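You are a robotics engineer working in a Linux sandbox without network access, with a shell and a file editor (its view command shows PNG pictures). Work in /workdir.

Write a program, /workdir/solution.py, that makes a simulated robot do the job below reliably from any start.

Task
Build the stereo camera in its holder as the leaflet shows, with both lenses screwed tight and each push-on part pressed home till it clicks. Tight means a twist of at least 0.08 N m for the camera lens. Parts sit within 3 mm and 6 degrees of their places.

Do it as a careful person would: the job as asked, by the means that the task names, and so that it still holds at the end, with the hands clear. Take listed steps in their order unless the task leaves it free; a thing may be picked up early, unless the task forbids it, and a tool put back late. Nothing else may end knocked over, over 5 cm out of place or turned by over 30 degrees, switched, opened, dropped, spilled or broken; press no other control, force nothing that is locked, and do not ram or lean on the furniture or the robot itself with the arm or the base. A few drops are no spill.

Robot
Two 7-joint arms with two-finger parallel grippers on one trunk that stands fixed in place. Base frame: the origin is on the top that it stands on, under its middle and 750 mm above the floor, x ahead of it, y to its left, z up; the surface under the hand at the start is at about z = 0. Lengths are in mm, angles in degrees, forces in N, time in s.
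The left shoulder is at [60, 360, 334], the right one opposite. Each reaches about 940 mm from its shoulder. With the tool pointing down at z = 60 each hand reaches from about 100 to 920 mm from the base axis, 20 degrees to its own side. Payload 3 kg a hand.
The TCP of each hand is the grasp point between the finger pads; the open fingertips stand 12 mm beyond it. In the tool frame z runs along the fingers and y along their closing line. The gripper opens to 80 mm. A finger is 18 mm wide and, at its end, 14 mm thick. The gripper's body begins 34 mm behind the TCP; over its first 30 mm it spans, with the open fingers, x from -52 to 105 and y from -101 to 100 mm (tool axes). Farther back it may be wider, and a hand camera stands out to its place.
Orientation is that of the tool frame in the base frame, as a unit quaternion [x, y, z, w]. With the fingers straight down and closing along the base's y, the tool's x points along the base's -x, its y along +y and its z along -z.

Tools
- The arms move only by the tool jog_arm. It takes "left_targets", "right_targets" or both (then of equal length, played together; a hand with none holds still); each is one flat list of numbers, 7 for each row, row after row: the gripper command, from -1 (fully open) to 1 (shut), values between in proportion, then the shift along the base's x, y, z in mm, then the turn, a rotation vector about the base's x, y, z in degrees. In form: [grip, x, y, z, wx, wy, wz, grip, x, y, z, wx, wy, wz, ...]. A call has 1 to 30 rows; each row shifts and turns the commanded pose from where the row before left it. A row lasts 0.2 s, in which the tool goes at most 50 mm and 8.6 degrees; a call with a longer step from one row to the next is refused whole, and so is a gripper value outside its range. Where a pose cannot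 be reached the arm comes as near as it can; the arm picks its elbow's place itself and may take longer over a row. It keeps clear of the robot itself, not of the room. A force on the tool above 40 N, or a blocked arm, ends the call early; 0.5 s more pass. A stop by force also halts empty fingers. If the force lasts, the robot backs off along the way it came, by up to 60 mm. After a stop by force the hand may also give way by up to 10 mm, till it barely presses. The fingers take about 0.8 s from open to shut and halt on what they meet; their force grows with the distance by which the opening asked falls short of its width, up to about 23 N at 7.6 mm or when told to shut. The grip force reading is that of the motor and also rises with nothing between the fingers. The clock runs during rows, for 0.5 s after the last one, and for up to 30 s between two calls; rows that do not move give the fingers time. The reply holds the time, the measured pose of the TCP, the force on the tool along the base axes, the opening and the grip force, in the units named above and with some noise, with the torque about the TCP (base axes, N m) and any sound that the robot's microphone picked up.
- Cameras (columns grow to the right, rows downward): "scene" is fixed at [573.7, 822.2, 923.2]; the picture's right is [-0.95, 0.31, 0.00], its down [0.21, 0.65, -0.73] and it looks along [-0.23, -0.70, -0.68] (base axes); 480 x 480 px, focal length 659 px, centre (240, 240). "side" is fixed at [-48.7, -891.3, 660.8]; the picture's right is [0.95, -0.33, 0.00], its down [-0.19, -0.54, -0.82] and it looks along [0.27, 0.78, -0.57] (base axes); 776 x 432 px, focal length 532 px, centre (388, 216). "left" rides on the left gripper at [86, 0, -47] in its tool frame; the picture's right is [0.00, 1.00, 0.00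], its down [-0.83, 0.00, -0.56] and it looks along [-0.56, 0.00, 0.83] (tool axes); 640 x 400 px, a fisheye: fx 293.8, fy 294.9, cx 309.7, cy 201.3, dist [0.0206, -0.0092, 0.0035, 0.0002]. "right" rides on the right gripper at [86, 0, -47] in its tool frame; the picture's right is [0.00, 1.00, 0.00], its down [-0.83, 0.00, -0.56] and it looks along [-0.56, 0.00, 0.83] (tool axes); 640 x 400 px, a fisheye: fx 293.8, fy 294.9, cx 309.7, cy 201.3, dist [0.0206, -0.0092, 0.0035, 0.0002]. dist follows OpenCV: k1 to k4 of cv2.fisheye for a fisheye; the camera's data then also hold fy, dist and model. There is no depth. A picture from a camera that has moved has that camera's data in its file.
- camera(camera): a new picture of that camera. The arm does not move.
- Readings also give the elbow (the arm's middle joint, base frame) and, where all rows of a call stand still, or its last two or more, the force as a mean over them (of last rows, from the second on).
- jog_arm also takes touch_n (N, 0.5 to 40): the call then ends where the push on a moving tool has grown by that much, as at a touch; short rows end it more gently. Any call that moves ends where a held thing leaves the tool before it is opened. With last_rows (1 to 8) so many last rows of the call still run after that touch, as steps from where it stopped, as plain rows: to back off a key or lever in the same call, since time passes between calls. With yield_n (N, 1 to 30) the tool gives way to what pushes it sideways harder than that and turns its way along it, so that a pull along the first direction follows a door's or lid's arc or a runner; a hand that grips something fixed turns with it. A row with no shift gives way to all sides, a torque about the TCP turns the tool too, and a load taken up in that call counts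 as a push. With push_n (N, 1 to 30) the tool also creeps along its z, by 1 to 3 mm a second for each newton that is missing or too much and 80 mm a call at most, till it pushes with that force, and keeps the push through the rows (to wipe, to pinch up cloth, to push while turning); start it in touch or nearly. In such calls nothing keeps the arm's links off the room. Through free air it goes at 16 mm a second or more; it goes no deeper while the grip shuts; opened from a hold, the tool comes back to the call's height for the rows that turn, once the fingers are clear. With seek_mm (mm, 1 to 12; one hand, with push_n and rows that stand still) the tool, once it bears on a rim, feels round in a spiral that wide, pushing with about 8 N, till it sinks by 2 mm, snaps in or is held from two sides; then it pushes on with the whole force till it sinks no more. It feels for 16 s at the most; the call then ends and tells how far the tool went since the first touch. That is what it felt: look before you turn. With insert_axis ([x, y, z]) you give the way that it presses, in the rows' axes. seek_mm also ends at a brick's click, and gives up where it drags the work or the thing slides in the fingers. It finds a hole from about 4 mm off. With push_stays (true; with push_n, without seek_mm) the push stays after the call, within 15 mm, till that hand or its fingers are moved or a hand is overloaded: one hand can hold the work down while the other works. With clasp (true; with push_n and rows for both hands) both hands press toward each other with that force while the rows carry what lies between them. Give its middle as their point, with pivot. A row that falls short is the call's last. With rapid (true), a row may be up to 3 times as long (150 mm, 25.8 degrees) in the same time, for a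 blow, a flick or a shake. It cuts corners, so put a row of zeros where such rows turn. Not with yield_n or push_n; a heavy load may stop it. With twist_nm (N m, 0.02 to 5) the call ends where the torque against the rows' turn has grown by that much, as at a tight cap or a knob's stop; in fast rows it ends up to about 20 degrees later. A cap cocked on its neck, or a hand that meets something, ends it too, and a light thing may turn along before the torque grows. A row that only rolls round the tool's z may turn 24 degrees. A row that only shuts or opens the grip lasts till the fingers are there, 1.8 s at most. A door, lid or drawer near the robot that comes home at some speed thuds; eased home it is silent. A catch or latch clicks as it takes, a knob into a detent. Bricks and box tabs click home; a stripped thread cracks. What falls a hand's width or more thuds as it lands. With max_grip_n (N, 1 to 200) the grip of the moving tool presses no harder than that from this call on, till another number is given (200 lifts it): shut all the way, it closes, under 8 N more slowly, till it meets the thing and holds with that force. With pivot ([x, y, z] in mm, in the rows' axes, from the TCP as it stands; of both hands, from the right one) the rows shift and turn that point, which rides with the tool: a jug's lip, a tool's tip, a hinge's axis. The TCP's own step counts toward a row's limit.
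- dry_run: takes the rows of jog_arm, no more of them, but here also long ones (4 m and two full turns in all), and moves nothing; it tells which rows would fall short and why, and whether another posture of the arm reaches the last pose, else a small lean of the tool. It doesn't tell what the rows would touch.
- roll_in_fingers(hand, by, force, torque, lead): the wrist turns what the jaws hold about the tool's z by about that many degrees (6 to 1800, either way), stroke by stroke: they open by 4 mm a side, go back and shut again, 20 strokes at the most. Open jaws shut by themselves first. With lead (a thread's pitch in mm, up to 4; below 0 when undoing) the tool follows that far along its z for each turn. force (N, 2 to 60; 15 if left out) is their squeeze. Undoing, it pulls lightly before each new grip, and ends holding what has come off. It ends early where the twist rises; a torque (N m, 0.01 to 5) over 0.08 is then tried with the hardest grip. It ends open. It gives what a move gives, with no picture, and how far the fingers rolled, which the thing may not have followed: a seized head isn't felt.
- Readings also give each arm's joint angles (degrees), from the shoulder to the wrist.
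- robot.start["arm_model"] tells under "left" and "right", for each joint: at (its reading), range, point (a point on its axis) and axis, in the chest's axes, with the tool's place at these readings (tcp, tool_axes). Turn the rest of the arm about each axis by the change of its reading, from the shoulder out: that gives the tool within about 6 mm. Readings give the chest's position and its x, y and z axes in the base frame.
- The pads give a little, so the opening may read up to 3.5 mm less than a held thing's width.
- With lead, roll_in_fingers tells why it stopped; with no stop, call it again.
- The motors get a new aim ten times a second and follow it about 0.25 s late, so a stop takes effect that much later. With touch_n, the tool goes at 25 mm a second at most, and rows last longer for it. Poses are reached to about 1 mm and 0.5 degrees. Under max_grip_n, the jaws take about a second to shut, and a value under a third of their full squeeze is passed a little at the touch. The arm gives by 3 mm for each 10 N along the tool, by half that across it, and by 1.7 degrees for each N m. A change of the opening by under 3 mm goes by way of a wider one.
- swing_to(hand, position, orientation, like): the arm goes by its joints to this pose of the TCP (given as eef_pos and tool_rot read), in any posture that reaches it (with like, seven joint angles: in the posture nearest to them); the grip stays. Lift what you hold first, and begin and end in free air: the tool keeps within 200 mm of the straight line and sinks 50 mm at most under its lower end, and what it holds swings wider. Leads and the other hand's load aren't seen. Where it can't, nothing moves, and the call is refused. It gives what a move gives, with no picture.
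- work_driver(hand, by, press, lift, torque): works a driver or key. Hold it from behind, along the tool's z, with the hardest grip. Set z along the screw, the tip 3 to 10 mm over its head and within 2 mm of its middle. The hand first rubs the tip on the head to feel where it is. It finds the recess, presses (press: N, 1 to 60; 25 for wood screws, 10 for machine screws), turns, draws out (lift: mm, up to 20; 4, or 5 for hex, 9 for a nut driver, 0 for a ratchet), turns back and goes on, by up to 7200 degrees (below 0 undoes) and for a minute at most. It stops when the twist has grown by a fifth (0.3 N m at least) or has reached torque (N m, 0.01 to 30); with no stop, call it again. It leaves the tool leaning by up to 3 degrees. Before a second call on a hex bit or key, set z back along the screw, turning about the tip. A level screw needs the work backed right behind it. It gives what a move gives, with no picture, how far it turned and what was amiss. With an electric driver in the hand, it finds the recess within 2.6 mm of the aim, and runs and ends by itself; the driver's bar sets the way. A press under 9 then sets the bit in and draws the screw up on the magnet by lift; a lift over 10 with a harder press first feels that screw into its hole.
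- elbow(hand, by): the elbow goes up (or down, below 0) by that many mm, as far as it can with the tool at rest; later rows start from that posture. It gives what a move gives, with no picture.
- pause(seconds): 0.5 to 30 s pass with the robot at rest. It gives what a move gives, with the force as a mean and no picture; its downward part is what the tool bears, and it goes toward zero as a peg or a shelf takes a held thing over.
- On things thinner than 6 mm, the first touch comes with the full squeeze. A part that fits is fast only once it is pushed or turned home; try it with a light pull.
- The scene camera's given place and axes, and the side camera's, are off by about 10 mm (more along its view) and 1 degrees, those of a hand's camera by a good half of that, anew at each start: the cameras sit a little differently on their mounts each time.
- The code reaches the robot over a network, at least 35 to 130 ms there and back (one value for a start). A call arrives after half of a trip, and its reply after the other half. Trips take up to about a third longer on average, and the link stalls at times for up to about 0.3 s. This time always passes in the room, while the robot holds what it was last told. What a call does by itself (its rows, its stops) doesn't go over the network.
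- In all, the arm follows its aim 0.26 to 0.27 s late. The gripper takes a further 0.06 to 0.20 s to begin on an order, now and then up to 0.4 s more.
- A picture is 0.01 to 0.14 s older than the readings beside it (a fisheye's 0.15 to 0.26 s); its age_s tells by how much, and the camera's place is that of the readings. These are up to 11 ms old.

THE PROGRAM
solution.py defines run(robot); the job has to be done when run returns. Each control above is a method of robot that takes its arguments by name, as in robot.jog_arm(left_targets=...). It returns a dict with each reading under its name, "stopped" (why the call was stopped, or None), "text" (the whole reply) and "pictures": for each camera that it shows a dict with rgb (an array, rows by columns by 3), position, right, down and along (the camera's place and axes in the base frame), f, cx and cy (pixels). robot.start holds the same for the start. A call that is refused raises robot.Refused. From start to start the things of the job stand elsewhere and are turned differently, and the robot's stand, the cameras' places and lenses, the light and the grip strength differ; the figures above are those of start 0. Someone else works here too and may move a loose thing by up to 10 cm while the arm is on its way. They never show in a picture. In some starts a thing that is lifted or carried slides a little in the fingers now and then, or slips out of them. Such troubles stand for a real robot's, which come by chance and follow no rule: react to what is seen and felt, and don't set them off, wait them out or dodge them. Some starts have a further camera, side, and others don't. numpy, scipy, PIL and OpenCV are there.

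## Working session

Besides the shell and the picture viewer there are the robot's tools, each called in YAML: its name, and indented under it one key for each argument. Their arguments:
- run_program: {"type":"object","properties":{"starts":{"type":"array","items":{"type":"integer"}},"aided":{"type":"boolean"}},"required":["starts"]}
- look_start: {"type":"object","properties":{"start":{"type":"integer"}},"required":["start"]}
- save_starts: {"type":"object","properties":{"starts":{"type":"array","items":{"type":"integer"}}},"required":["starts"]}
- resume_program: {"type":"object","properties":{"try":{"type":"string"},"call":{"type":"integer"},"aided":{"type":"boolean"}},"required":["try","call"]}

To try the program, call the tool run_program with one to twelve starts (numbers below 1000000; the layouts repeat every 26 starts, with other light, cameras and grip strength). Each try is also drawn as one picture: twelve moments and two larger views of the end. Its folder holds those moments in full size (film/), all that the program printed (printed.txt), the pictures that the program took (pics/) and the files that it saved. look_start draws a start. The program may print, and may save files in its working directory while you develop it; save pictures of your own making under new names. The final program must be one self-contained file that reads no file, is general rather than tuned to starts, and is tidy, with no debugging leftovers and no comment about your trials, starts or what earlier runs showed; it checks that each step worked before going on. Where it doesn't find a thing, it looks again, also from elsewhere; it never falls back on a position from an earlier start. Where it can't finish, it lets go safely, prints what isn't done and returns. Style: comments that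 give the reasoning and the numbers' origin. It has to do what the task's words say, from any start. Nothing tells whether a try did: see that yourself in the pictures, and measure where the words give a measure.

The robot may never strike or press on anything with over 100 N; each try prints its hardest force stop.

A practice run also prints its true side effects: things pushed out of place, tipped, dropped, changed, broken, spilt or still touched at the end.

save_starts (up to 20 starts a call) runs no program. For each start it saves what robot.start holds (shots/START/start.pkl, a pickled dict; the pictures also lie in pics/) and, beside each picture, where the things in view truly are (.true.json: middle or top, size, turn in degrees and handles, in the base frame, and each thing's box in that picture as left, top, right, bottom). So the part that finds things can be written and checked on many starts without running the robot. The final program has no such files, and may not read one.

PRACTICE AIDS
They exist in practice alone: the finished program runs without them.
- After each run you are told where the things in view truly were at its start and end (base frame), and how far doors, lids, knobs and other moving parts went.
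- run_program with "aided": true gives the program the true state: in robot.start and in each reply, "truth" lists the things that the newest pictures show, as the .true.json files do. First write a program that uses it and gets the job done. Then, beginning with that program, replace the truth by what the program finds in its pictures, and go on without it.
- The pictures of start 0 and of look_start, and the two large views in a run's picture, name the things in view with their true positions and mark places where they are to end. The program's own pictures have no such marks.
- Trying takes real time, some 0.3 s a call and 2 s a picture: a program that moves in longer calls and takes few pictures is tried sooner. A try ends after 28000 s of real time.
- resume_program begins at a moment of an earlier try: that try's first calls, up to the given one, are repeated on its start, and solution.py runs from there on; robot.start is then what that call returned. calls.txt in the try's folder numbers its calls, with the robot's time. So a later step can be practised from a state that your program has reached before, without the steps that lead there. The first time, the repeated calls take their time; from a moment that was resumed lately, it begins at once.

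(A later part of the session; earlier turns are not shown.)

```bash
cd /workdir; cat src/70_survey.py src/72_search.py
```

```text
# ---------------------------------------------------------------------------------------------
# Looking the bench over
# ---------------------------------------------------------------------------------------------

# The order of search: plain things first, so that they can rule out look-alikes at their places.
SEARCH_ORDER = (PROCESSOR, SENSOR, PROJECTOR, HOOD, SINK, MOUNT, LENS, LAMP, MARKER)
SURE = 0.3                  # real parts reach a quality of 0.4 to 0.9, stray spots 0.25
# TCP places for the left hand, mirrored for the right; a zigzag, so one view shows what the fingers hide in another.
VIEWS = ((330, 470), (440, 280), (330, 90))
MORE_VIEWS = ((440, 520), (340, 280), (430, 30), (220, 60))
BIG_THINGS = (PLAN_X > 100) & (PLAN_X < 520)        # between the robot and the leaflets
VIEW_HEIGHT = 310.0         # over the leaflets
# Yaw and tip of the close views that calibrate a camera; the second set is added if the first isn't enough.
CALIBRATION_ANGLES = (((-65, 0), (0, 30), (65, 0), (0, -10)), ((-40, 25), (40, 25), (85, 15), (-85, 15)))


def any_at(things, kind, place):
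    return any(t.kind is kind and np.linalg.norm((t.place - place)[:3, 3]) < 8 for t in things)


class Bench:
    """What is known of the table, and the moves that both hands need."""

    def __init__(self, robot):
        self.hands = [Hand(robot, "left"), Hand(robot, "right")]
        self.holder, self.rack, self.things = None, None, []
        self.lost = []          # things whose place is only the last one known
        self.first_sight = None     # the first shots from high up, and the things as they stood then
        # Until the leaflets have been seen, anything may be as high as they are.
        self.walls = np.full(PLAN_X.shape, 270, np.float32)

    def seats(self, step):
        return [self.holder.place @ pose(x, y, step.z) for x, y in step.seats]

    def empty_seats(self, step):
        return [seat for seat in self.seats(step) if not any_at([t for t in self.things if not t.astray], step.kind, seat)]

    def loose(self, *kinds):
        return [t for t in self.things if not t.seated and (t.kind in kinds or not kinds)]

    def lose(self, thing):
        self.things.remove(thing)
        self.lost.append(thing)
        thing.seated, thing.astray, thing.held = False, True, None

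    def relief(self, *without, finished=False):
        """The relief without these things; `finished` adds the camera as it will be."""
        solids = [(t.kind.shape, t.place) for t in [self.holder] + self.things if t and t not in without]
        solids += [(step.kind.shape, seat) for step in STEPS[:-1] if finished for seat in self.seats(step)]
        return Relief(self.walls, solids + [(POLE, pose())] + ([self.rack] if self.rack else []))

    def screens(self, thing):
        """The other things that may hide some of this one."""
        return [(t.kind.shape, t.place) for t in self.things + [self.holder]
                if t is not thing and t.held is None and apart(t.place, thing.place) < 120 + t.kind.size[0] / 2]

    def way(self, hand, goal, load=None, finder=route):
        points = hand_points(round(max(hand.opening, 40 * (1 - hand.command))))
        if load:
            points = np.vstack([points, carry(load.held, np.vstack([load.kind.shape.points, *load.kind.shape.hulls()]))])
        return finder(hand, hand.tool, goal, self.relief(load), points)

    def travel(self, hand, goal, load=None, then=()):
        """Takes a hand to a pose, after sending the other one out of the way. Where its present posture
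        would leave that pose or those in `then` out of reach, it starts afresh from its rest."""
        self.make_way_for(hand)
        for way in self.way(hand, goal, load, low_routes) if load else [self.way(hand, goal)]:
            if not (then or load) or hand.could_follow(way, then):
                return hand.follow(way)
            say('way refused, peak %.0f' % max(t[2, 3] for t in way))  #DBG
        self.park(hand, load)
        hand.follow(self.way(hand, goal, load))

    def park(self, hand, load=None):
        """Takes a hand to its rest, with the elbow on top: work near a column winds the arm up, and it
        doesn't unwind by itself. The postures are those of the arm's model."""
        if np.linalg.norm((hand.tool - hand.rest)[:3, 3]) > 20:
            hand.follow(self.way(hand, hand.rest, load))
        posture = [-hand.rest_bearing, -38.0, 0.0, 113.0, 0.0, 105.0, 0.0]
        if not hand.swing(hand.rest, posture):
            # With the upper arm upright, the first and third joints unwind against each other on the spot.
            upright = hand.from_polar(554, hand.side * 17, 525, 0, 0)
            hand.follow(self.way(hand, upright, load))
            hand.swing(upright, [-17.0, 0.0, 0.0, 90.0, 0.0, 90.0, 0.0])
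            if not hand.swing(hand.rest, posture):
                hand.follow(self.way(hand, hand.rest, load))

    def retreat(self, hand, load=None):
        """Parks a hand whose arm has been stopped or has fallen short, by one way or another."""
        for outward, up in ((0, 40), (60, 100), (-40, 100)):
            try:
                if hand.tool[2, 3] < VIEW_HEIGHT + 100:
                    hand.follow([hand.from_polar(*hand.polar(hand.tool) + (x, 0, up, 0, 0)) for x in (0, outward)], 25)
            except Trouble:
                pass        # as far as it got may be far enough
            try:
                return self.park(hand, load)
            except Trouble as trouble:
                failure = trouble
        raise failure

    def park_both(self):
        for hand in self.hands:
            self.park(hand)

    def make_way_for(self, hand):
        self.park(self.hands[hand is self.hands[0]])

    def overview(self, views):
        shots = []
        for hand in self.hands:
            for x, y in views:
                hand.aim_opening(4)     # nearly shut fingers hide least
                self.travel(hand, tool_down(x, y * hand.side, VIEW_HEIGHT, 0, 34))     # the camera looks straight down
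                shots.append(hand.look())
        return shots

    def vacant(self, *without):
        """The cells where the middle of a loose part could be."""
        taken = self.relief(*without).grown[1] > 17     # the rack is lower than that, and has parts in it
        for x, y in COLUMNS:
            taken |= np.hypot(PLAN_X - x, PLAN_Y - y) < 80
        return ~taken & (PLAN_X > 10)

    def find_big_things(self, shots):
        """Finds the holder, the cover and the leaflets. Each is fitted in one shot, so this works even
        before the cameras are calibrated."""
        holders, covers = (finds(shots, kind, BIG_THINGS, 2, 1) for kind in (HOLDER, COVER))
        if holders and covers and min(holders[0][0], covers[0][0]) > SURE:
            self.holder, self.things = Thing(HOLDER, holders[0][1]), [Thing(COVER, covers[0][1])]
            self.walls = leaflet_walls(shots, covers[0][1])
        return self.holder

    def take_stock(self, shots, earlier):
        """Finds the small parts that stand as supplied, by preference those that stood there earlier."""
        # Glare can wash a colour out in the steepest view, so what is missing is then sought in each view alone.
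        for coloured in [shots] + [[shot] for shot in shots]:
            for kind in SEARCH_ORDER:
                count = self.missing().count(kind)
                found = finds(shots, kind, self.vacant(), count + 3, coloured=coloured) if count else []
                for quality, place in sorted(found, key=lambda find: not any_at(earlier, kind, find[1])):
                    crowded = any(apart(place, t.place) < 0.45 * (kind.size[1] + t.kind.size[1]) for t in self.things)
                    if count and quality > SURE + 0.1 * (coloured is not shots) and not crowded:
                        self.things.append(Thing(kind, place))
                        count -= 1

    def missing(self):
        counted = [t.kind for t in self.things + self.lost]
        return [step.kind for step in STEPS for _ in range(len(step.seats) - counted.count(step.kind))]

    def find_loose_parts(self, shots):
        """Finds all loose things afresh. What isn't seen standing as supplied counts as lost."""
        for thing in [t for t in self.things if t.astray]:
            self.lose(thing)
        earlier = self.things
        for more in ((), MORE_VIEWS):
            shots += self.overview(more)
            self.things = [t for t in earlier if not t.as_supplied]
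            if COVER in self.missing():
                found = finds(shots, COVER, BIG_THINGS, 2)
                self.things += [Thing(COVER, place) for quality, place in found[:1] if quality > SURE]
            self.take_stock(shots, earlier)
            if not self.missing():
                break
        for kind in self.missing():
            gone = [t.place for t in earlier if t.kind is kind and not any_at(self.things + self.lost, kind, t.place)]
            self.lost.append(Thing(kind, (gone + [self.holder.place])[0], astray=True))

    def look_from(self, hand, tool):
        """A shot from that pose of the tool, in a list that is empty if the arm doesn't get there."""
        self.make_way_for(hand)
        hand.aim_opening(4)
        if hand.could_follow(self.way(hand, tool)):
            try:
                self.travel(hand, tool)
                return [hand.look()]
            except Trouble:
                self.retreat(hand)
        return []

    def calibrate(self, hand, far_shots):
        """Looks at the holder with the hand turned and tipped several ways, and so finds the camera's seat.
        Returns the holder's place."""
        relief, points = self.relief(), hand_points(4)
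        shots = [min(far_shots, key=lambda shot: apart(shot.camera, self.holder.place))]
        for angles in CALIBRATION_ANGLES:
            for yaw, tip in angles:
                views = []
                for along in range(-140, 141, 20):
                    distance, bearing = hand.polar(self.holder.place @ pose(x=along))[:2]
                    tool = hand.from_polar(distance, bearing, 130, yaw, tip)
                    skin_there = carry(tool, points)
                    if relief.room(skin_there) == MARGINS[-1]:
                        views.append((strain(hand, tool) + crowding(skin_there) + abs(along) / 100, along, tool))
                tries = (self.look_from(hand, tool) for cost, _, tool in sorted(views)[:6] if cost < math.inf)
                shots += next(filter(None, tries), [])
            holder = calibrate_on_holder(shots, self.holder.place)
            if holder is not None:
                return holder
        raise Trouble(f"the {hand.name} camera's pictures of the holder don't agree")

    def get_bearings(self, shots):
        """Finds the holder exactly, and calibrates both cameras on it."""
        if not self.find_big_things(shots) and not self.find_big_things(shots + self.overview(MORE_VIEWS)):
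            raise Trouble("the holder and the cover aren't both to be seen")
        # A shoulder bulges out across its arm's direction. Where the other hand has to work beside it,
        # the arm rests pointing sideways, so that the bulge is out of the way.
        for hand in self.hands:
            if hand.polar(self.holder.place)[0] < 300:
                hand.rest_bearing = 90.0
        holders = [self.calibrate(hand, [s for s in shots if s.mount is hand.mount]) for hand in self.hands[::-1]]
        if apart(*holders) > 3:
            raise Trouble("the two hands see the holder at different places")
        self.holder.place = pose(*np.mean(holders, axis=0)[:2, 3], rz=np.mean([yaw_of(place) for place in holders]))

    def survey(self):
        """Brings what is known up to date; returns the shots from high up."""
        for hand in self.hands:     # straight up first: a hand may start beside a leaflet
            hand.follow([shifted(hand.tool, z=max(0.0, 380 - hand.tool[2, 3]))])
        shots = self.overview(VIEWS)
        if not self.rack:
            self.get_bearings(shots)
        self.find_loose_parts(shots)
        if not self.rack:
            if any(t.kind is COVER or t.kind.stands_at for t in self.lost):
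                self.lost = []
                raise Trouble("the cover, the lenses and the markers aren't all to be seen")
            self.walls, self.rack = leaflet_walls(shots, self.loose(COVER)[0].place), rack_under(self.things)
            if not self.lost:
                self.first_sight = shots, [copy.copy(thing) for thing in self.things + [self.holder]]
        return shots
# ---------------------------------------------------------------------------------------------
# Looking for what is lost
# ---------------------------------------------------------------------------------------------

def peaks(points, scores, spacing, most):
    """The points with the highest scores, at least that far apart."""
    found = []
    while len(found) < most and scores.max() > 0.1:
        found.append(points[np.unravel_index(scores.argmax(), scores.shape)])
        say('peak', found[-1], '%.2f' % scores.max())  #DBG
        scores[np.linalg.norm((points - found[-1])[..., :2], axis=-1) < spacing] = 0
    return found


class Search:
    """Finds a lost thing by its colour from high up, and then how it lies by its edges from close by."""

    def __init__(self, bench):
        self.bench = bench

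    def blobs(self, shots, kind, points):
        return blob_scores(shots, kind, points, self.bench.things + [self.bench.holder], self.bench.walls)

    def likely_spots(self, thing, shots):
        """Where its colour shows now and didn't at first. It may have rolled anywhere, but hardly far."""
        bench, kind = self.bench, thing.kind
        surface = bench.relief().grown[0]
        points = np.dstack([PLAN_X, PLAN_Y, np.where(surface < 90, surface, 0) + min(kind.size) / 2])[::2, ::2]
        near = np.exp(-(np.linalg.norm(points[..., :2] - thing.place[:2, 3], axis=-1) / 250) ** 2)
        scores = self.blobs(shots, kind, points)
        if bench.first_sight:
            scores -= blob_scores(bench.first_sight[0], kind, points, bench.first_sight[1], bench.walls)
        free = bench.walls[::2, ::2] == 0
        return peaks(points, scores * free * (1 + near) / 2, 45, 4) + peaks(points, near * free, 45, 1)

    def close_looks(self, spot, distance):
        """Three shots of a spot, from directions as far apart as the arms can manage."""
        relief, points, views, shots = self.bench.relief(), hand_points(4), [], []
        for hand, yaw, tip, back in itertools.product(self.bench.hands, range(0, 360, 20), (-15, 0, 20, 40), (0, 60)):
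            tool = tool_down(*spot, yaw, tip) @ pose(z=-distance - back)
            skin_there, sight = carry(tool, points), (tool @ CAMERA_IN_TOOL)[:3, 3] - spot
            cost = strain(hand, tool) + crowding(skin_there) + back / 30
            if cost < math.inf and relief.room(skin_there - (0, 0, 10)) >= MARGINS[3]:
                hidden = relief.room(spot + np.linspace(0.15, 1, 30)[:, None] * sight) == 0
                views.append((cost + 4 * hidden, hand, tool, sight / np.linalg.norm(sight)))

        def worth(view):
            sights = [shot.camera[:3, 3] - spot for shot in shots]
            return view[0] + sum(6 * math.exp(-4 * np.sum((view[3] - s / np.linalg.norm(s)) ** 2)) for s in sights)

        for _ in range(min(12, len(views))):
            if len(shots) < 3:
                views.sort(key=worth)
                shots += self.bench.look_from(*views.pop(0)[1:3])
        return shots

    def guesses(self, shots, kind, spot):
        """Lists of poses that the middle of a part near that spot may have."""
        if kind is COVER:       # too long to lie any way but nearly flat
            for raised in (0, 15, 30):
                for _, place in finds(shots, kind, around(pose(*spot), 150), 1, raised=raised):
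                    yield [place @ kind.middle @ pose(rx=roll, ry=pitch) for roll in range(-30, 31, 10) for pitch in range(-12, 13, 3)]
            return
        points = np.mgrid[-45:46:3, -45:46:3, 4:100:3].reshape(3, 31, -1).transpose(1, 2, 0) + (*spot[:2], 0)
        above = points[..., 2] > self.bench.relief().grown[0][cells(points)] - 4
        for middle in peaks(points, above * self.blobs(shots, kind, points), 20, 2) + [spot]:
            yield [shifted(attitude, *middle) for attitude in attitudes(kind)]

    def examine(self, thing, spot):
        """Looks closely at a spot; tells whether the lost thing is there, and if so enters it."""
        bench, kind = self.bench, thing.kind
        shots = self.close_looks(spot, 70 + kind.size[0] / 2.5)
        screens = bench.screens(Thing(kind, pose(*spot))) + [bench.rack] * bool(bench.rack)
        relief = bench.relief()
        for guesses in self.guesses(shots, kind, spot) if len(shots) > 1 else ():
            place, share, lead = fit_freely(shots, kind, guesses, screens)
            say('EXAMINE', kind.name, len(shots), (place @ pose(z=kind.size[2] / 2))[:3, 3], 'tilt %.0f low %.1f share %.2f lead %d' % (tilt_of(place), kind.shape.lowest(place), share, lead))  #DBG
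            rests = kind.shape.lowest(place) > -4 and relief.rise(carry(place, np.vstack(list(kind.shape.hulls()))), 8) > -4
            if share > 0.68 and lead > 60 and rests and bench.walls[cells(place[:3, 3])] < 40:
                self.enter(thing, place)
                return True
        return False

    def enter(self, thing, place):
        """Takes a found thing on the books: as seated, as standing ready, or as astray."""
        bench, kind, step = self.bench, thing.kind, STEP_OF[thing.kind]
        if kind in (SINK, HOOD) and tilt_of(place) > 90:        # these are the same either way up
            place = place @ pose(z=kind.size[2], rx=180)
        low = kind.shape.lowest(place)
        thing.place, thing.astray = shifted(place, z=-low * (low < 3)), True
        # What lies at its seat is seated, unless it still has to click.
        seats = bench.empty_seats(step) if thing.fast or not step.clicks else []
        for seat in seats if tilt_of(place) < 5 else ():
            square = kind.round or abs(wrap(yaw_of(place) - yaw_of(seat), 180)) < 5
            if square and apart(place, seat) < 2.5 and -6 < (place - seat)[2, 3] < 2:
                thing.place, thing.seated, thing.astray = seat, True, False
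        for z in {0, kind.stands_at} if thing.astray and tilt_of(place) < 5 else ():
            if abs(low - z) < 3:
                thing.place, thing.astray = pose(*place[:2, 3], z, rz=yaw_of(place)), False
        thing.fast &= thing.seated
        bench.lost.remove(thing)
        bench.things.append(thing)
        say('FOUND', kind.name, 'seated' if thing.seated else 'astray' if thing.astray else 'ready')  #DBG

    def find_lost(self, shots):
        for thing in list(self.bench.lost):
            if not any(self.examine(thing, spot) for spot in self.likely_spots(thing, shots)):
                raise Trouble(f"the {thing.kind.name} isn't to be found")
```

```bash
cd /workdir; cat src/75_plan.py src/77_rescue.py
```

```text
# ---------------------------------------------------------------------------------------------
# Choosing a hand and a grasp for each part
# ---------------------------------------------------------------------------------------------

TIPS = (0, 15, -15, 30, -30, 40, 48, 55)    # a tipped hand reaches places near a column; beyond these it meets the table
HOVER = 45.0                # a part is looked at from this far above its grasp
PICK_GAPS, RELEASE_GAPS = (16, 8), (10, 6)  # by how much the fingers are wider than the part; the wider if there is room
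ROOM_COST = dict(zip(MARGINS, (5.0, 2.0, 0.8, 0.3, 0.0)))
EASY, AWKWARD = 3.0, 7.0    # costs of a leg: below the first nothing better is sought, above the second a detour is
DETOUR = 5.0                # the cost of putting a part down on its way


@dataclass(frozen=True, eq=False)
class Grasp:
    cost: float
    tool: np.ndarray        # the tool's pose in the part's frame
    width: float            # of the part, between the fingers
    hold: tuple             # grasps with the same hold differ only by a turn of a round part
    askew: bool             # not square to the part's sides: good enough only to take it out of a corner


def finger_corner(tip):
    """How far a finger's lowest corner, which is 12 beyond the TCP and 9 to its side, lies under the TCP."""
    return 12 * math.cos(math.radians(tip)) + 9 * math.sin(math.radians(abs(tip)))


def fouls(kind, tool):
    """Whether the hand's body would be inside the part, with the tool at that pose in the part's frame."""
    half = np.divide(kind.size, 2)
    return (abs(carry(shifted(tool, z=-half[2]), HAND_SKIN)) < half + 2).all(1).any()


@functools.cache
def grasps(kind):
    found = []
    shifts = (0, 20, -20, 40, -40) if kind is COVER else (0, 4, -4) if kind is MARKER else (0, 8, -8)
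    for tip, shift, yaw in itertools.product(TIPS, shifts, range(-180, 180, 90 if kind is COVER else 15)):
        skew = 0 if kind.round else abs(wrap(yaw, 90))
        width = kind.size[abs(wrap(yaw, 180)) < 45] / math.cos(math.radians(skew)) + 18 * math.tan(math.radians(skew))
        usual = max(kind.grip, 2.5 + finger_corner(tip))        # the fingers stay 2.5 above the part's underside
        for height in (usual, kind.shallow + finger_corner(tip)) if width < 64 and skew < 40 else ():
            tool = pose(rz=0 if kind.round else yaw) @ tool_down(shift, 0, height, 0, tip)
            if not fouls(kind, tool):
                cost = (tip / 30) ** 2 + 1.5 * abs(shift) / shifts[1] + 1.2 * (height > usual) + skew / 5
                found.append(Grasp(cost, pose(rz=yaw if kind.round else 0) @ tool, width,
                                   (tip, shift, height, kind.round or yaw), skew > 0))
    return found


@dataclass(eq=False)
class Stance:
    """A way for one hand to stand around a part that rests at `place`."""
    cost: float
    hand: Hand
    place: np.ndarray
    grasp: Grasp
    opening: float
    reachable: bool = None

    @property
    def tool(self):
        return self.place @ self.grasp.tool

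    @property
    def leeway(self):
        """Down to the stance, 3 mm round it and up again: what the arm must be able to do there."""
        return [shifted(self.tool, *shift) for shift in ((3, 0, 0), (0, 3, 0), (-3, 0, 0), (0, -3, 0), (0, 0, HOVER))]


def stances(hands, relief, choice, place, gaps, hover=HOVER):
    """Those grasps that have room and are within reach, both at the part and `hover` above it; cheapest first."""
    found = []
    for grasp in choice:
        tool = place @ grasp.tool
        strains = {hand: max(strain(hand, tool), strain(hand, shifted(tool, z=hover))) for hand in hands}
        for gap in gaps if min(strains.values()) < math.inf else ():
            points = carry(tool, hand_points(grasp.width + gap))
            room = relief.room(points) if grasp.width + gap < 80 else 0
            if room:
                cost = grasp.cost + crowding(points) + ROOM_COST[room] + (gaps[0] - gap) / 8
                found += [Stance(cost + more, hand, place, grasp, grasp.width + gap)
                          for hand, more in strains.items() if cost + more < math.inf]
            if room >= MARGINS[2]:
                break
    return sorted(found, key=lambda stance: stance.cost)


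def legs(picks, puts):
    """(cost, pick, put) for each way to carry a part without a new grasp, cheapest first."""
    by_hold = {}
    for put in puts:
        by_hold.setdefault((put.hand, put.grasp.hold), []).append(put)
    return sorted(((pick.cost + put.cost, pick, put) for pick in picks
                   for put in by_hold.get((pick.hand, pick.grasp.hold), ())), key=lambda leg: leg[0])


def spare_places(kind, relief, keep_clear, count=12):
    """Places on the bare table, in easy reach of both arms if there are such, where a part can wait."""
    clear = cv2.distanceTransform((relief.grown[0] == 0).astype(np.uint8), cv2.DIST_L2, 5) * CELL - kind.size[1] / 2
    score = np.where((clear > 12) & (PLAN_X > 90) & (abs(PLAN_Y) < 380), np.minimum(clear, 50), -np.inf)
    for x, y in COLUMNS:
        distance = np.hypot(PLAN_X - x, PLAN_Y - y)
        score -= np.where(distance < 150, np.inf, np.maximum(0, 320 - distance) / 4 + np.maximum(0, distance - 680) / 4)
    for place in keep_clear:
        score[around(place, 170)] = -np.inf
    places = []
    while len(places) < count and score.max() > -np.inf:
        at = np.unravel_index(score.argmax(), score.shape)
        places.append(pose(PLAN_X[at], PLAN_Y[at]))
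        score[around(places[-1], 55)] = -np.inf
    return places


class Planner:
    """A plan is (cost, pick, put) or, by way of a spare place, (cost, pick, put, pick, put)."""
    NO_PLAN = (math.inf,)

    def __init__(self, bench):
        self.bench = bench

    def picks(self, thing, choice, *without, finished=False):
        relief = self.bench.relief(thing, *without, finished=finished)
        found = stances(self.bench.hands, relief, choice, thing.place, PICK_GAPS)
        top = shifted(thing.place, z=thing.kind.size[2])[:3, 3]
        for stance in found:        # a tall neighbour may hide the part from the hovering camera
            sight = np.linspace(top, (shifted(stance.tool, z=HOVER) @ CAMERA_IN_TOOL)[:3, 3], 30)
            stance.cost += 3 * (relief.room(sight) == 0)
        return sorted(found, key=lambda stance: stance.cost)

    def puts(self, kind, choice, seat):
        square = [grasp for grasp in choice if not grasp.askew]
        return stances(self.bench.hands, self.bench.relief(), square, seat, RELEASE_GAPS, STEP_OF[kind].entry + HEADROOM)

    def reachable(self, stance):
        """My own model of the arm is rough near its limits, so the robot has the last word."""
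        if stance.reachable is None:
            self.bench.park_both()
            stance.reachable = stance.hand.could_follow(self.bench.way(stance.hand, shifted(stance.tool, z=HOVER)), stance.leeway)
        return stance.reachable

    def first_reachable(self, plans):
        return next((plan for plan in plans if all(self.reachable(stance) for stance in plan[1:])), self.NO_PLAN)

    def best_holds(self, found, count=5):
        """The cheapest reachable stances, one for each hold."""
        best = {}
        for stance in found[:150]:
            if len(best) < count and (stance.hand, stance.grasp.hold) not in best and self.reachable(stance):
                best[stance.hand, stance.grasp.hold] = stance
        return list(best.values())

    def detour(self, thing, picks, puts, keep_clear=(), finished=False):
        kind, relief, plans = thing.kind, self.bench.relief(thing, finished=finished), []
        picks, puts = self.best_holds(picks), self.best_holds(puts)
        if not picks or not puts:
            return self.NO_PLAN
        holds = {stance.grasp.hold for stance in picks + puts}
        choice = [grasp for grasp in grasps(kind) if grasp.hold in holds]
        if kind is MARKER:      # it can't stand on its stem, but it can wait in another of the cover's holes
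            places = [seat for seat in self.bench.empty_seats(STEP_OF[kind]) if apart(seat, puts[0].place) > 1]
        else:
            places = [spot @ pose(rz=yaw_of(puts[0].place) + turn) for spot in spare_places(kind, relief, keep_clear)
                      for turn in ((0,) if kind.round else (0, 30, -30, 60, -60))]
            places = [place for place in places if relief.room(carry(shifted(place, z=2), kind.shape.points)) >= MARGINS[3]]
        for place in places:
            there = stances(self.bench.hands, relief, choice, place, PICK_GAPS[:1])
            plans += [(a[0] + b[0] + DETOUR, *a[1:], *b[1:]) for a in legs(picks, there)[:8] for b in legs(there, puts)[:8]]
        return self.first_reachable(sorted(plans, key=lambda plan: plan[0]))

    def aside(self, thing, keep_clear=()):
        """A plan that takes a part to a spare place, from where it can be fitted when its turn comes."""
        kind = thing.kind
        puts = self.puts(kind, grasps(kind), self.bench.seats(STEP_OF[kind])[0])
        return self.detour(thing, self.picks(thing, grasps(kind)), puts, keep_clear, finished=True)

    def unblock(self, thing, picks=None):
        """A loose neighbour that leaves no room for the hand at this part, and the plan that takes it away.
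        `picks` gives the stances at the part as they would be without some things."""
        picks = picks or functools.partial(self.picks, thing, grasps(thing.kind))
        near = sorted((t for t in self.bench.loose() if t is not thing and t.as_supplied and not t.kind.stands_at
                       and apart(t.place, thing.place) < 150 + t.kind.size[0] / 2), key=lambda t: apart(t.place, thing.place))
        for group in [group for count in (1, 2, 3) for group in itertools.combinations(near[:4], count)]:
            if self.best_holds(picks(*group), 1):
                for blocker in group:
                    plan = self.aside(blocker, [thing.place])
                    if plan is not self.NO_PLAN:
                        return blocker, plan
        return thing, self.NO_PLAN

    def room_ahead(self):
        """A move that frees a part which the camera, once it has grown, would shut in; None if none is needed."""
        for thing in self.bench.loose(LAMP, HOOD):
            if not self.best_holds(self.picks(thing, grasps(thing.kind), *self.bench.loose(), finished=True), 1):
                mover, plan = thing, self.aside(thing)
                if plan is self.NO_PLAN:
                    mover, plan = self.unblock(thing)
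                if plan is not self.NO_PLAN:
                    return mover, plan
        return None

    def next_move(self, kind, seats):
        """The part that is to move next, so that one of these seats gets filled, and its plan."""
        for choice in ([grasp for grasp in grasps(kind) if grasp.cost <= 1], grasps(kind)):
            # The hardest seat first, while its neighbours are still empty.
            puts = max((self.puts(kind, choice, seat) for seat in seats), key=lambda found: found[0].cost if found else math.inf)
            picks = {thing: self.picks(thing, choice) for thing in self.bench.loose(kind)}
            plan = self.first_reachable(legs([pick for found in picks.values() for pick in found], puts))
            if plan[0] < EASY:
                break
        if plan[0] > (1000 if kind is LENS else AWKWARD):       # a lens stands none too well on its thread
            plan = min([plan] + [self.detour(thing, found, puts) for thing, found in picks.items()], key=lambda p: p[0])
        if plan is not self.NO_PLAN:
            return next(thing for thing in picks if thing.place is plan[1].place), plan
        for thing, found in picks.items():
            if not self.best_holds(found, 1):
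                blocker, plan = self.unblock(thing)
                if plan is not self.NO_PLAN:
                    return blocker, plan
        raise Trouble(f"no hand can bring the {kind.name} to its seat")

    def screwing_stance(self, lens):
        """An upright stance at the lens, and the widest stroke (clockwise from it) that the arm can make."""
        upright = [grasp for grasp in grasps(LENS) if grasp.cost == 0]
        found = stances(self.bench.hands, self.bench.relief(lens), upright, lens.place, (16,))
        costs = {(stance.hand, round(stance.hand.polar(stance.tool)[3])): stance.cost for stance in found}
        self.bench.park_both()
        for stroke in (120, 90, 60, 30):
            options = []
            for stance in found:
                hand, yaw = stance.hand, round(stance.hand.polar(stance.tool)[3])
                options.append((max(costs.get((hand, yaw - turn), math.inf) for turn in range(0, stroke + 1, 15)), stance))
            for cost, stance in sorted(options, key=lambda option: option[0]):
                turned = [stance.tool @ pose(rz=turn) for turn in (0, -8, stroke / 2, stroke + 8, stroke / 2, 0)]
                if cost < math.inf and stance.hand.could_follow(self.bench.way(stance.hand, shifted(stance.tool, z=HOVER)), turned):
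                    return stance, stroke
        raise Trouble("no hand can turn the camera lens")
# ---------------------------------------------------------------------------------------------
# Standing a fallen part up again
# ---------------------------------------------------------------------------------------------

# A hand near the table tips from about -35 to 55 degrees: just enough for a quarter turn of what it holds.
FALLEN_TIPS = (0, 15, -15, -25, -30, -35, 30, 40, 46, 52)
PAD = np.array([(-7.0, -5.0), (7.0, 10.0)])         # corners (x, z) in the tool frame, 2 mm inside the pad's edges


def levelled(kind, place):
    """For each pair of flanks that level fingers can close on: the part's pose once the pads have squared
    it, the spin that brings its y axis across these flanks, and their slant before that."""
    spins = range(0, 360, 90)
    if kind.round:
        level = math.degrees(math.atan2(place[2, 1], place[2, 0]))
        spins = level + np.arange(0, 360, 30 if abs(place[2, 2]) > 0.9 else 180)
    middle = (place @ kind.middle)[:3, 3]
    for spin in spins:
        across = (place @ pose(rz=spin))[:3, 1]
        slant, axis = math.degrees(math.asin(np.clip(across[2], -1, 1))), np.cross(across, (0, 0, 1))
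        if abs(slant) < 28:
            yield pose(*middle, *(-slant * axis / np.linalg.norm(axis))) @ pose(*-middle) @ place, spin, abs(slant)


def fallen_grasps(kind, place, spin, slant):
    """Grasps of a levelled part that clear the table and lay at least 5 mm of its flanks on the pads."""
    frame = place @ pose(rz=spin)
    length, width = kind.size[:2] if kind.round or spin % 180 == 0 else kind.size[1::-1]
    heights = max(kind.shape.hulls(), key=lambda corners: corners[:, 0].max())[:, 2]        # of its widest solid
    inset, reach = 4 if kind is MARKER else 1, 0 if kind.round else min(length / 2 - 2, 40)
    flank = np.mgrid[-reach:reach + 0.1:2, 0:1, heights.min() + inset:heights.max() - inset:1].reshape(3, -1).T
    under, found = pose(*(place @ kind.middle)[:2, 3], kind.shape.lowest(place), rz=yaw_of(frame)), []
    for tip in FALLEN_TIPS if width < 64 else ():
        tipped = under @ tool_down(0, 0, finger_corner(tip), 0, tip)
        flank_there = carry(inverse(tipped) @ frame, flank)[:, ::2]
        for along, up in itertools.product(range(-24, 25, 3), (1.6, 3, 5, 8, 12, 17, 23, 30)):
            shift = under[:3, :3] @ (along, 0, up)
            on_pad = flank_there - (shift @ tipped[:3, :3])[::2]
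            on_pad = on_pad[((on_pad > PAD[0]) & (on_pad < PAD[1])).all(1)]
            contact = np.linalg.norm(np.ptp(on_pad, axis=0)) if len(on_pad) else 0
            tool = inverse(place) @ shifted(tipped, *shift)
            if contact >= 5 and not fouls(kind, tool):
                found.append(Grasp((tip / 30) ** 2 + (slant / 10) ** 2 + 20 / contact, tool, width, (tip, along, up, spin), False))
    return found


def rough_grasps(kind, place):
    """Grasps from all round at a part's middle. It may turn in them, so they only serve to get it into the open."""
    middle, found = (place @ pose(z=kind.size[2] / 2))[:3, 3], []
    corners = carry(place, np.vstack(list(kind.shape.hulls()))) - middle
    narrowest = min(range(180), key=lambda yaw: np.ptp(corners @ pose(rz=yaw)[:3, 1]))
    for yaw in range(narrowest, narrowest + 360, 15):
        across = corners @ pose(rz=yaw)[:3, 1]
        under = pose(*middle[:2], kind.shape.lowest(place), rz=yaw) @ pose(y=(across.max() + across.min()) / 2)
        for tip, along, up in itertools.product(FALLEN_TIPS, (0, 5, -5), (1.6, 5, 10, 17)) if np.ptp(across) < 64 else ():
            tool = under @ tool_down(along, 0, finger_corner(tip) + up, 0, tip)
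            on_pad = carry(inverse(tool), middle)[::2]
            off = np.linalg.norm(on_pad - on_pad.clip(*PAD))
            if off < 2 and not fouls(kind, inverse(place) @ tool):
                cost = (tip / 30) ** 2 + abs(wrap(yaw - narrowest, 90)) / 10 + np.ptp(across) / 20 + abs(along) / 10 + off
                found.append(Grasp(cost, inverse(place) @ tool, np.ptp(across), (tip, along, up, yaw), True))
    return found


def on_table(kind, attitude):
    """A part in that attitude, resting on the table with its middle over the origin."""
    return shifted(attitude, *-(attitude @ kind.middle)[:2, 3], -kind.shape.lowest(attitude))


class Rescue:
    """Plans the next leg for a thing that is astray. An option is (cost, pick, how the part is to rest)."""

    def __init__(self, planner, thing):
        self.planner, self.bench, self.thing, self.kind = planner, planner.bench, thing, thing.kind
        self.relief = self.bench.relief(thing)
        self.spots = spare_places(self.kind, self.relief, ())
        self.picks = sorted((pick for level, spin, slant in levelled(self.kind, thing.place) for pick in stances(
            self.bench.hands, self.relief, fallen_grasps(self.kind, level, spin, slant), level, PICK_GAPS)), key=lambda s: s.cost)

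    def rough_picks(self, *without):
        relief = self.bench.relief(self.thing, *without)
        return stances(self.bench.hands, relief, rough_grasps(self.kind, self.thing.place), self.thing.place, PICK_GAPS)

    def turned_to(self, pitches):
        """Options that leave the part at one of these (pitch about the closing line, cost), either way."""
        @functools.cache
        def rest(pitch, spin):
            return on_table(self.kind, pose(ry=pitch) @ pose(rz=-spin))

        return [(pick.cost + cost, pick, rest(sign * pitch, pick.grasp.hold[3]))
                for pick in self.picks for pitch, cost in pitches for sign in (1, -1)[:1 + (pitch > 0)]]

    def legs(self, options, seats=None):
        """The legs that the best of the options give, to the spare places or to these seats."""
        spots, alike, found = seats or self.spots, {}, []
        for cost, pick, rest in options:
            tool = spots[0] @ rest @ pick.grasp.tool
            if -46 < tip_of(tool) < 92 and (hand_points(0) @ tool[2, :3]).min() + tool[2, 3] > 3:
                key = pick.hand, pick.grasp.hold[::3], round(tip_of(tool))
                alike.setdefault(key, []).append((cost + (tip_of(tool) / 45) ** 2, pick, rest))
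        for cost, pick, rest in sorted((option for like in alike.values() for option in like[:2]), key=lambda o: o[0])[:20]:
            for spot, heading in itertools.product(spots, range(0, 360, 15 if seats else 30)):
                for put in stances([pick.hand], self.relief, [pick.grasp], spot @ pose(rz=heading) @ rest, RELEASE_GAPS):
                    if seats or self.relief.room(carry(shifted(put.place, z=3), self.kind.shape.points)) >= MARGINS[3]:
                        found.append((cost + put.cost - pick.grasp.cost, pick, put))
        return found

    def best(self, legs):
        """The cheapest leg that is within reach; a few puts are tried for each pick."""
        tries = {}
        for leg in sorted(legs, key=lambda leg: leg[0]):
            tries.setdefault(leg[1], []).append(leg)
        return self.planner.first_reachable(sorted((leg for same in tries.values() for leg in same[:4]), key=lambda leg: leg[0]))

    @functools.cache
    def leaning(self, x, y, z, heading):
        """The cost of a hand at that place that leans that way, far enough for a quarter turn."""
        tools = [tool_down(x, y, z + 10, heading + turn, tip) for turn, tip in ((180, -32), (0, 47))]
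        return min([strain(hand, tool) + crowding(carry(tool, hand_points(50))) for tool in tools for hand in self.bench.hands
                    if self.relief.room(carry(tool, hand_points(50))) >= MARGINS[2]] + [30.0])

    def first_of_several(self, options):
        """The best leg that leaves the part where a hand can lean toward its top, as it must to stand it up."""
        def onward(put):
            top = put.place[:3, 2] if abs(put.place[2, 2]) < 0.7 else np.cross(put.tool[:3, 1], (0, 0, 1))
            return self.leaning(*np.round((put.place @ self.kind.middle)[:3, 3]), round(math.degrees(math.atan2(top[1], top[0]))))

        return self.best((cost + onward(put), pick, put) for cost, pick, put in self.legs(options))

    def next_move(self):
        """The part that is to move next, and its plan."""
        thing, kind = self.thing, self.kind
        # A part may be let go at a slant, with its rim on the table, where it settles the right way by itself.
        if tilt_of(thing.place) > 130:
            plan = self.first_of_several(self.turned_to([(90, 0)] + [(115, 2)] * kind.round))
        elif kind is MARKER:
            plan = self.best(self.legs(self.turned_to([(0, 0)]), self.bench.empty_seats(STEP_OF[kind])))
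        else:
            squat = kind.size[2] < 0.9 * kind.size[1] and kind is not COVER
            plan = self.best(self.legs(self.turned_to([(0, 0)] + [(20, 3)] * squat)))
        if plan[0] > 2 * AWKWARD:
            rest = on_table(kind, thing.place)
            out = self.first_of_several([(pick.cost + 2 * DETOUR, pick, rest) for pick in self.rough_picks()])
            plan = min(plan, out, key=lambda option: option[0])
        if plan is Planner.NO_PLAN:
            thing, plan = self.planner.unblock(thing, self.rough_picks)
        if plan is Planner.NO_PLAN:
            raise Trouble(f"no hand can stand the fallen {kind.name} up")
        return thing, plan
```

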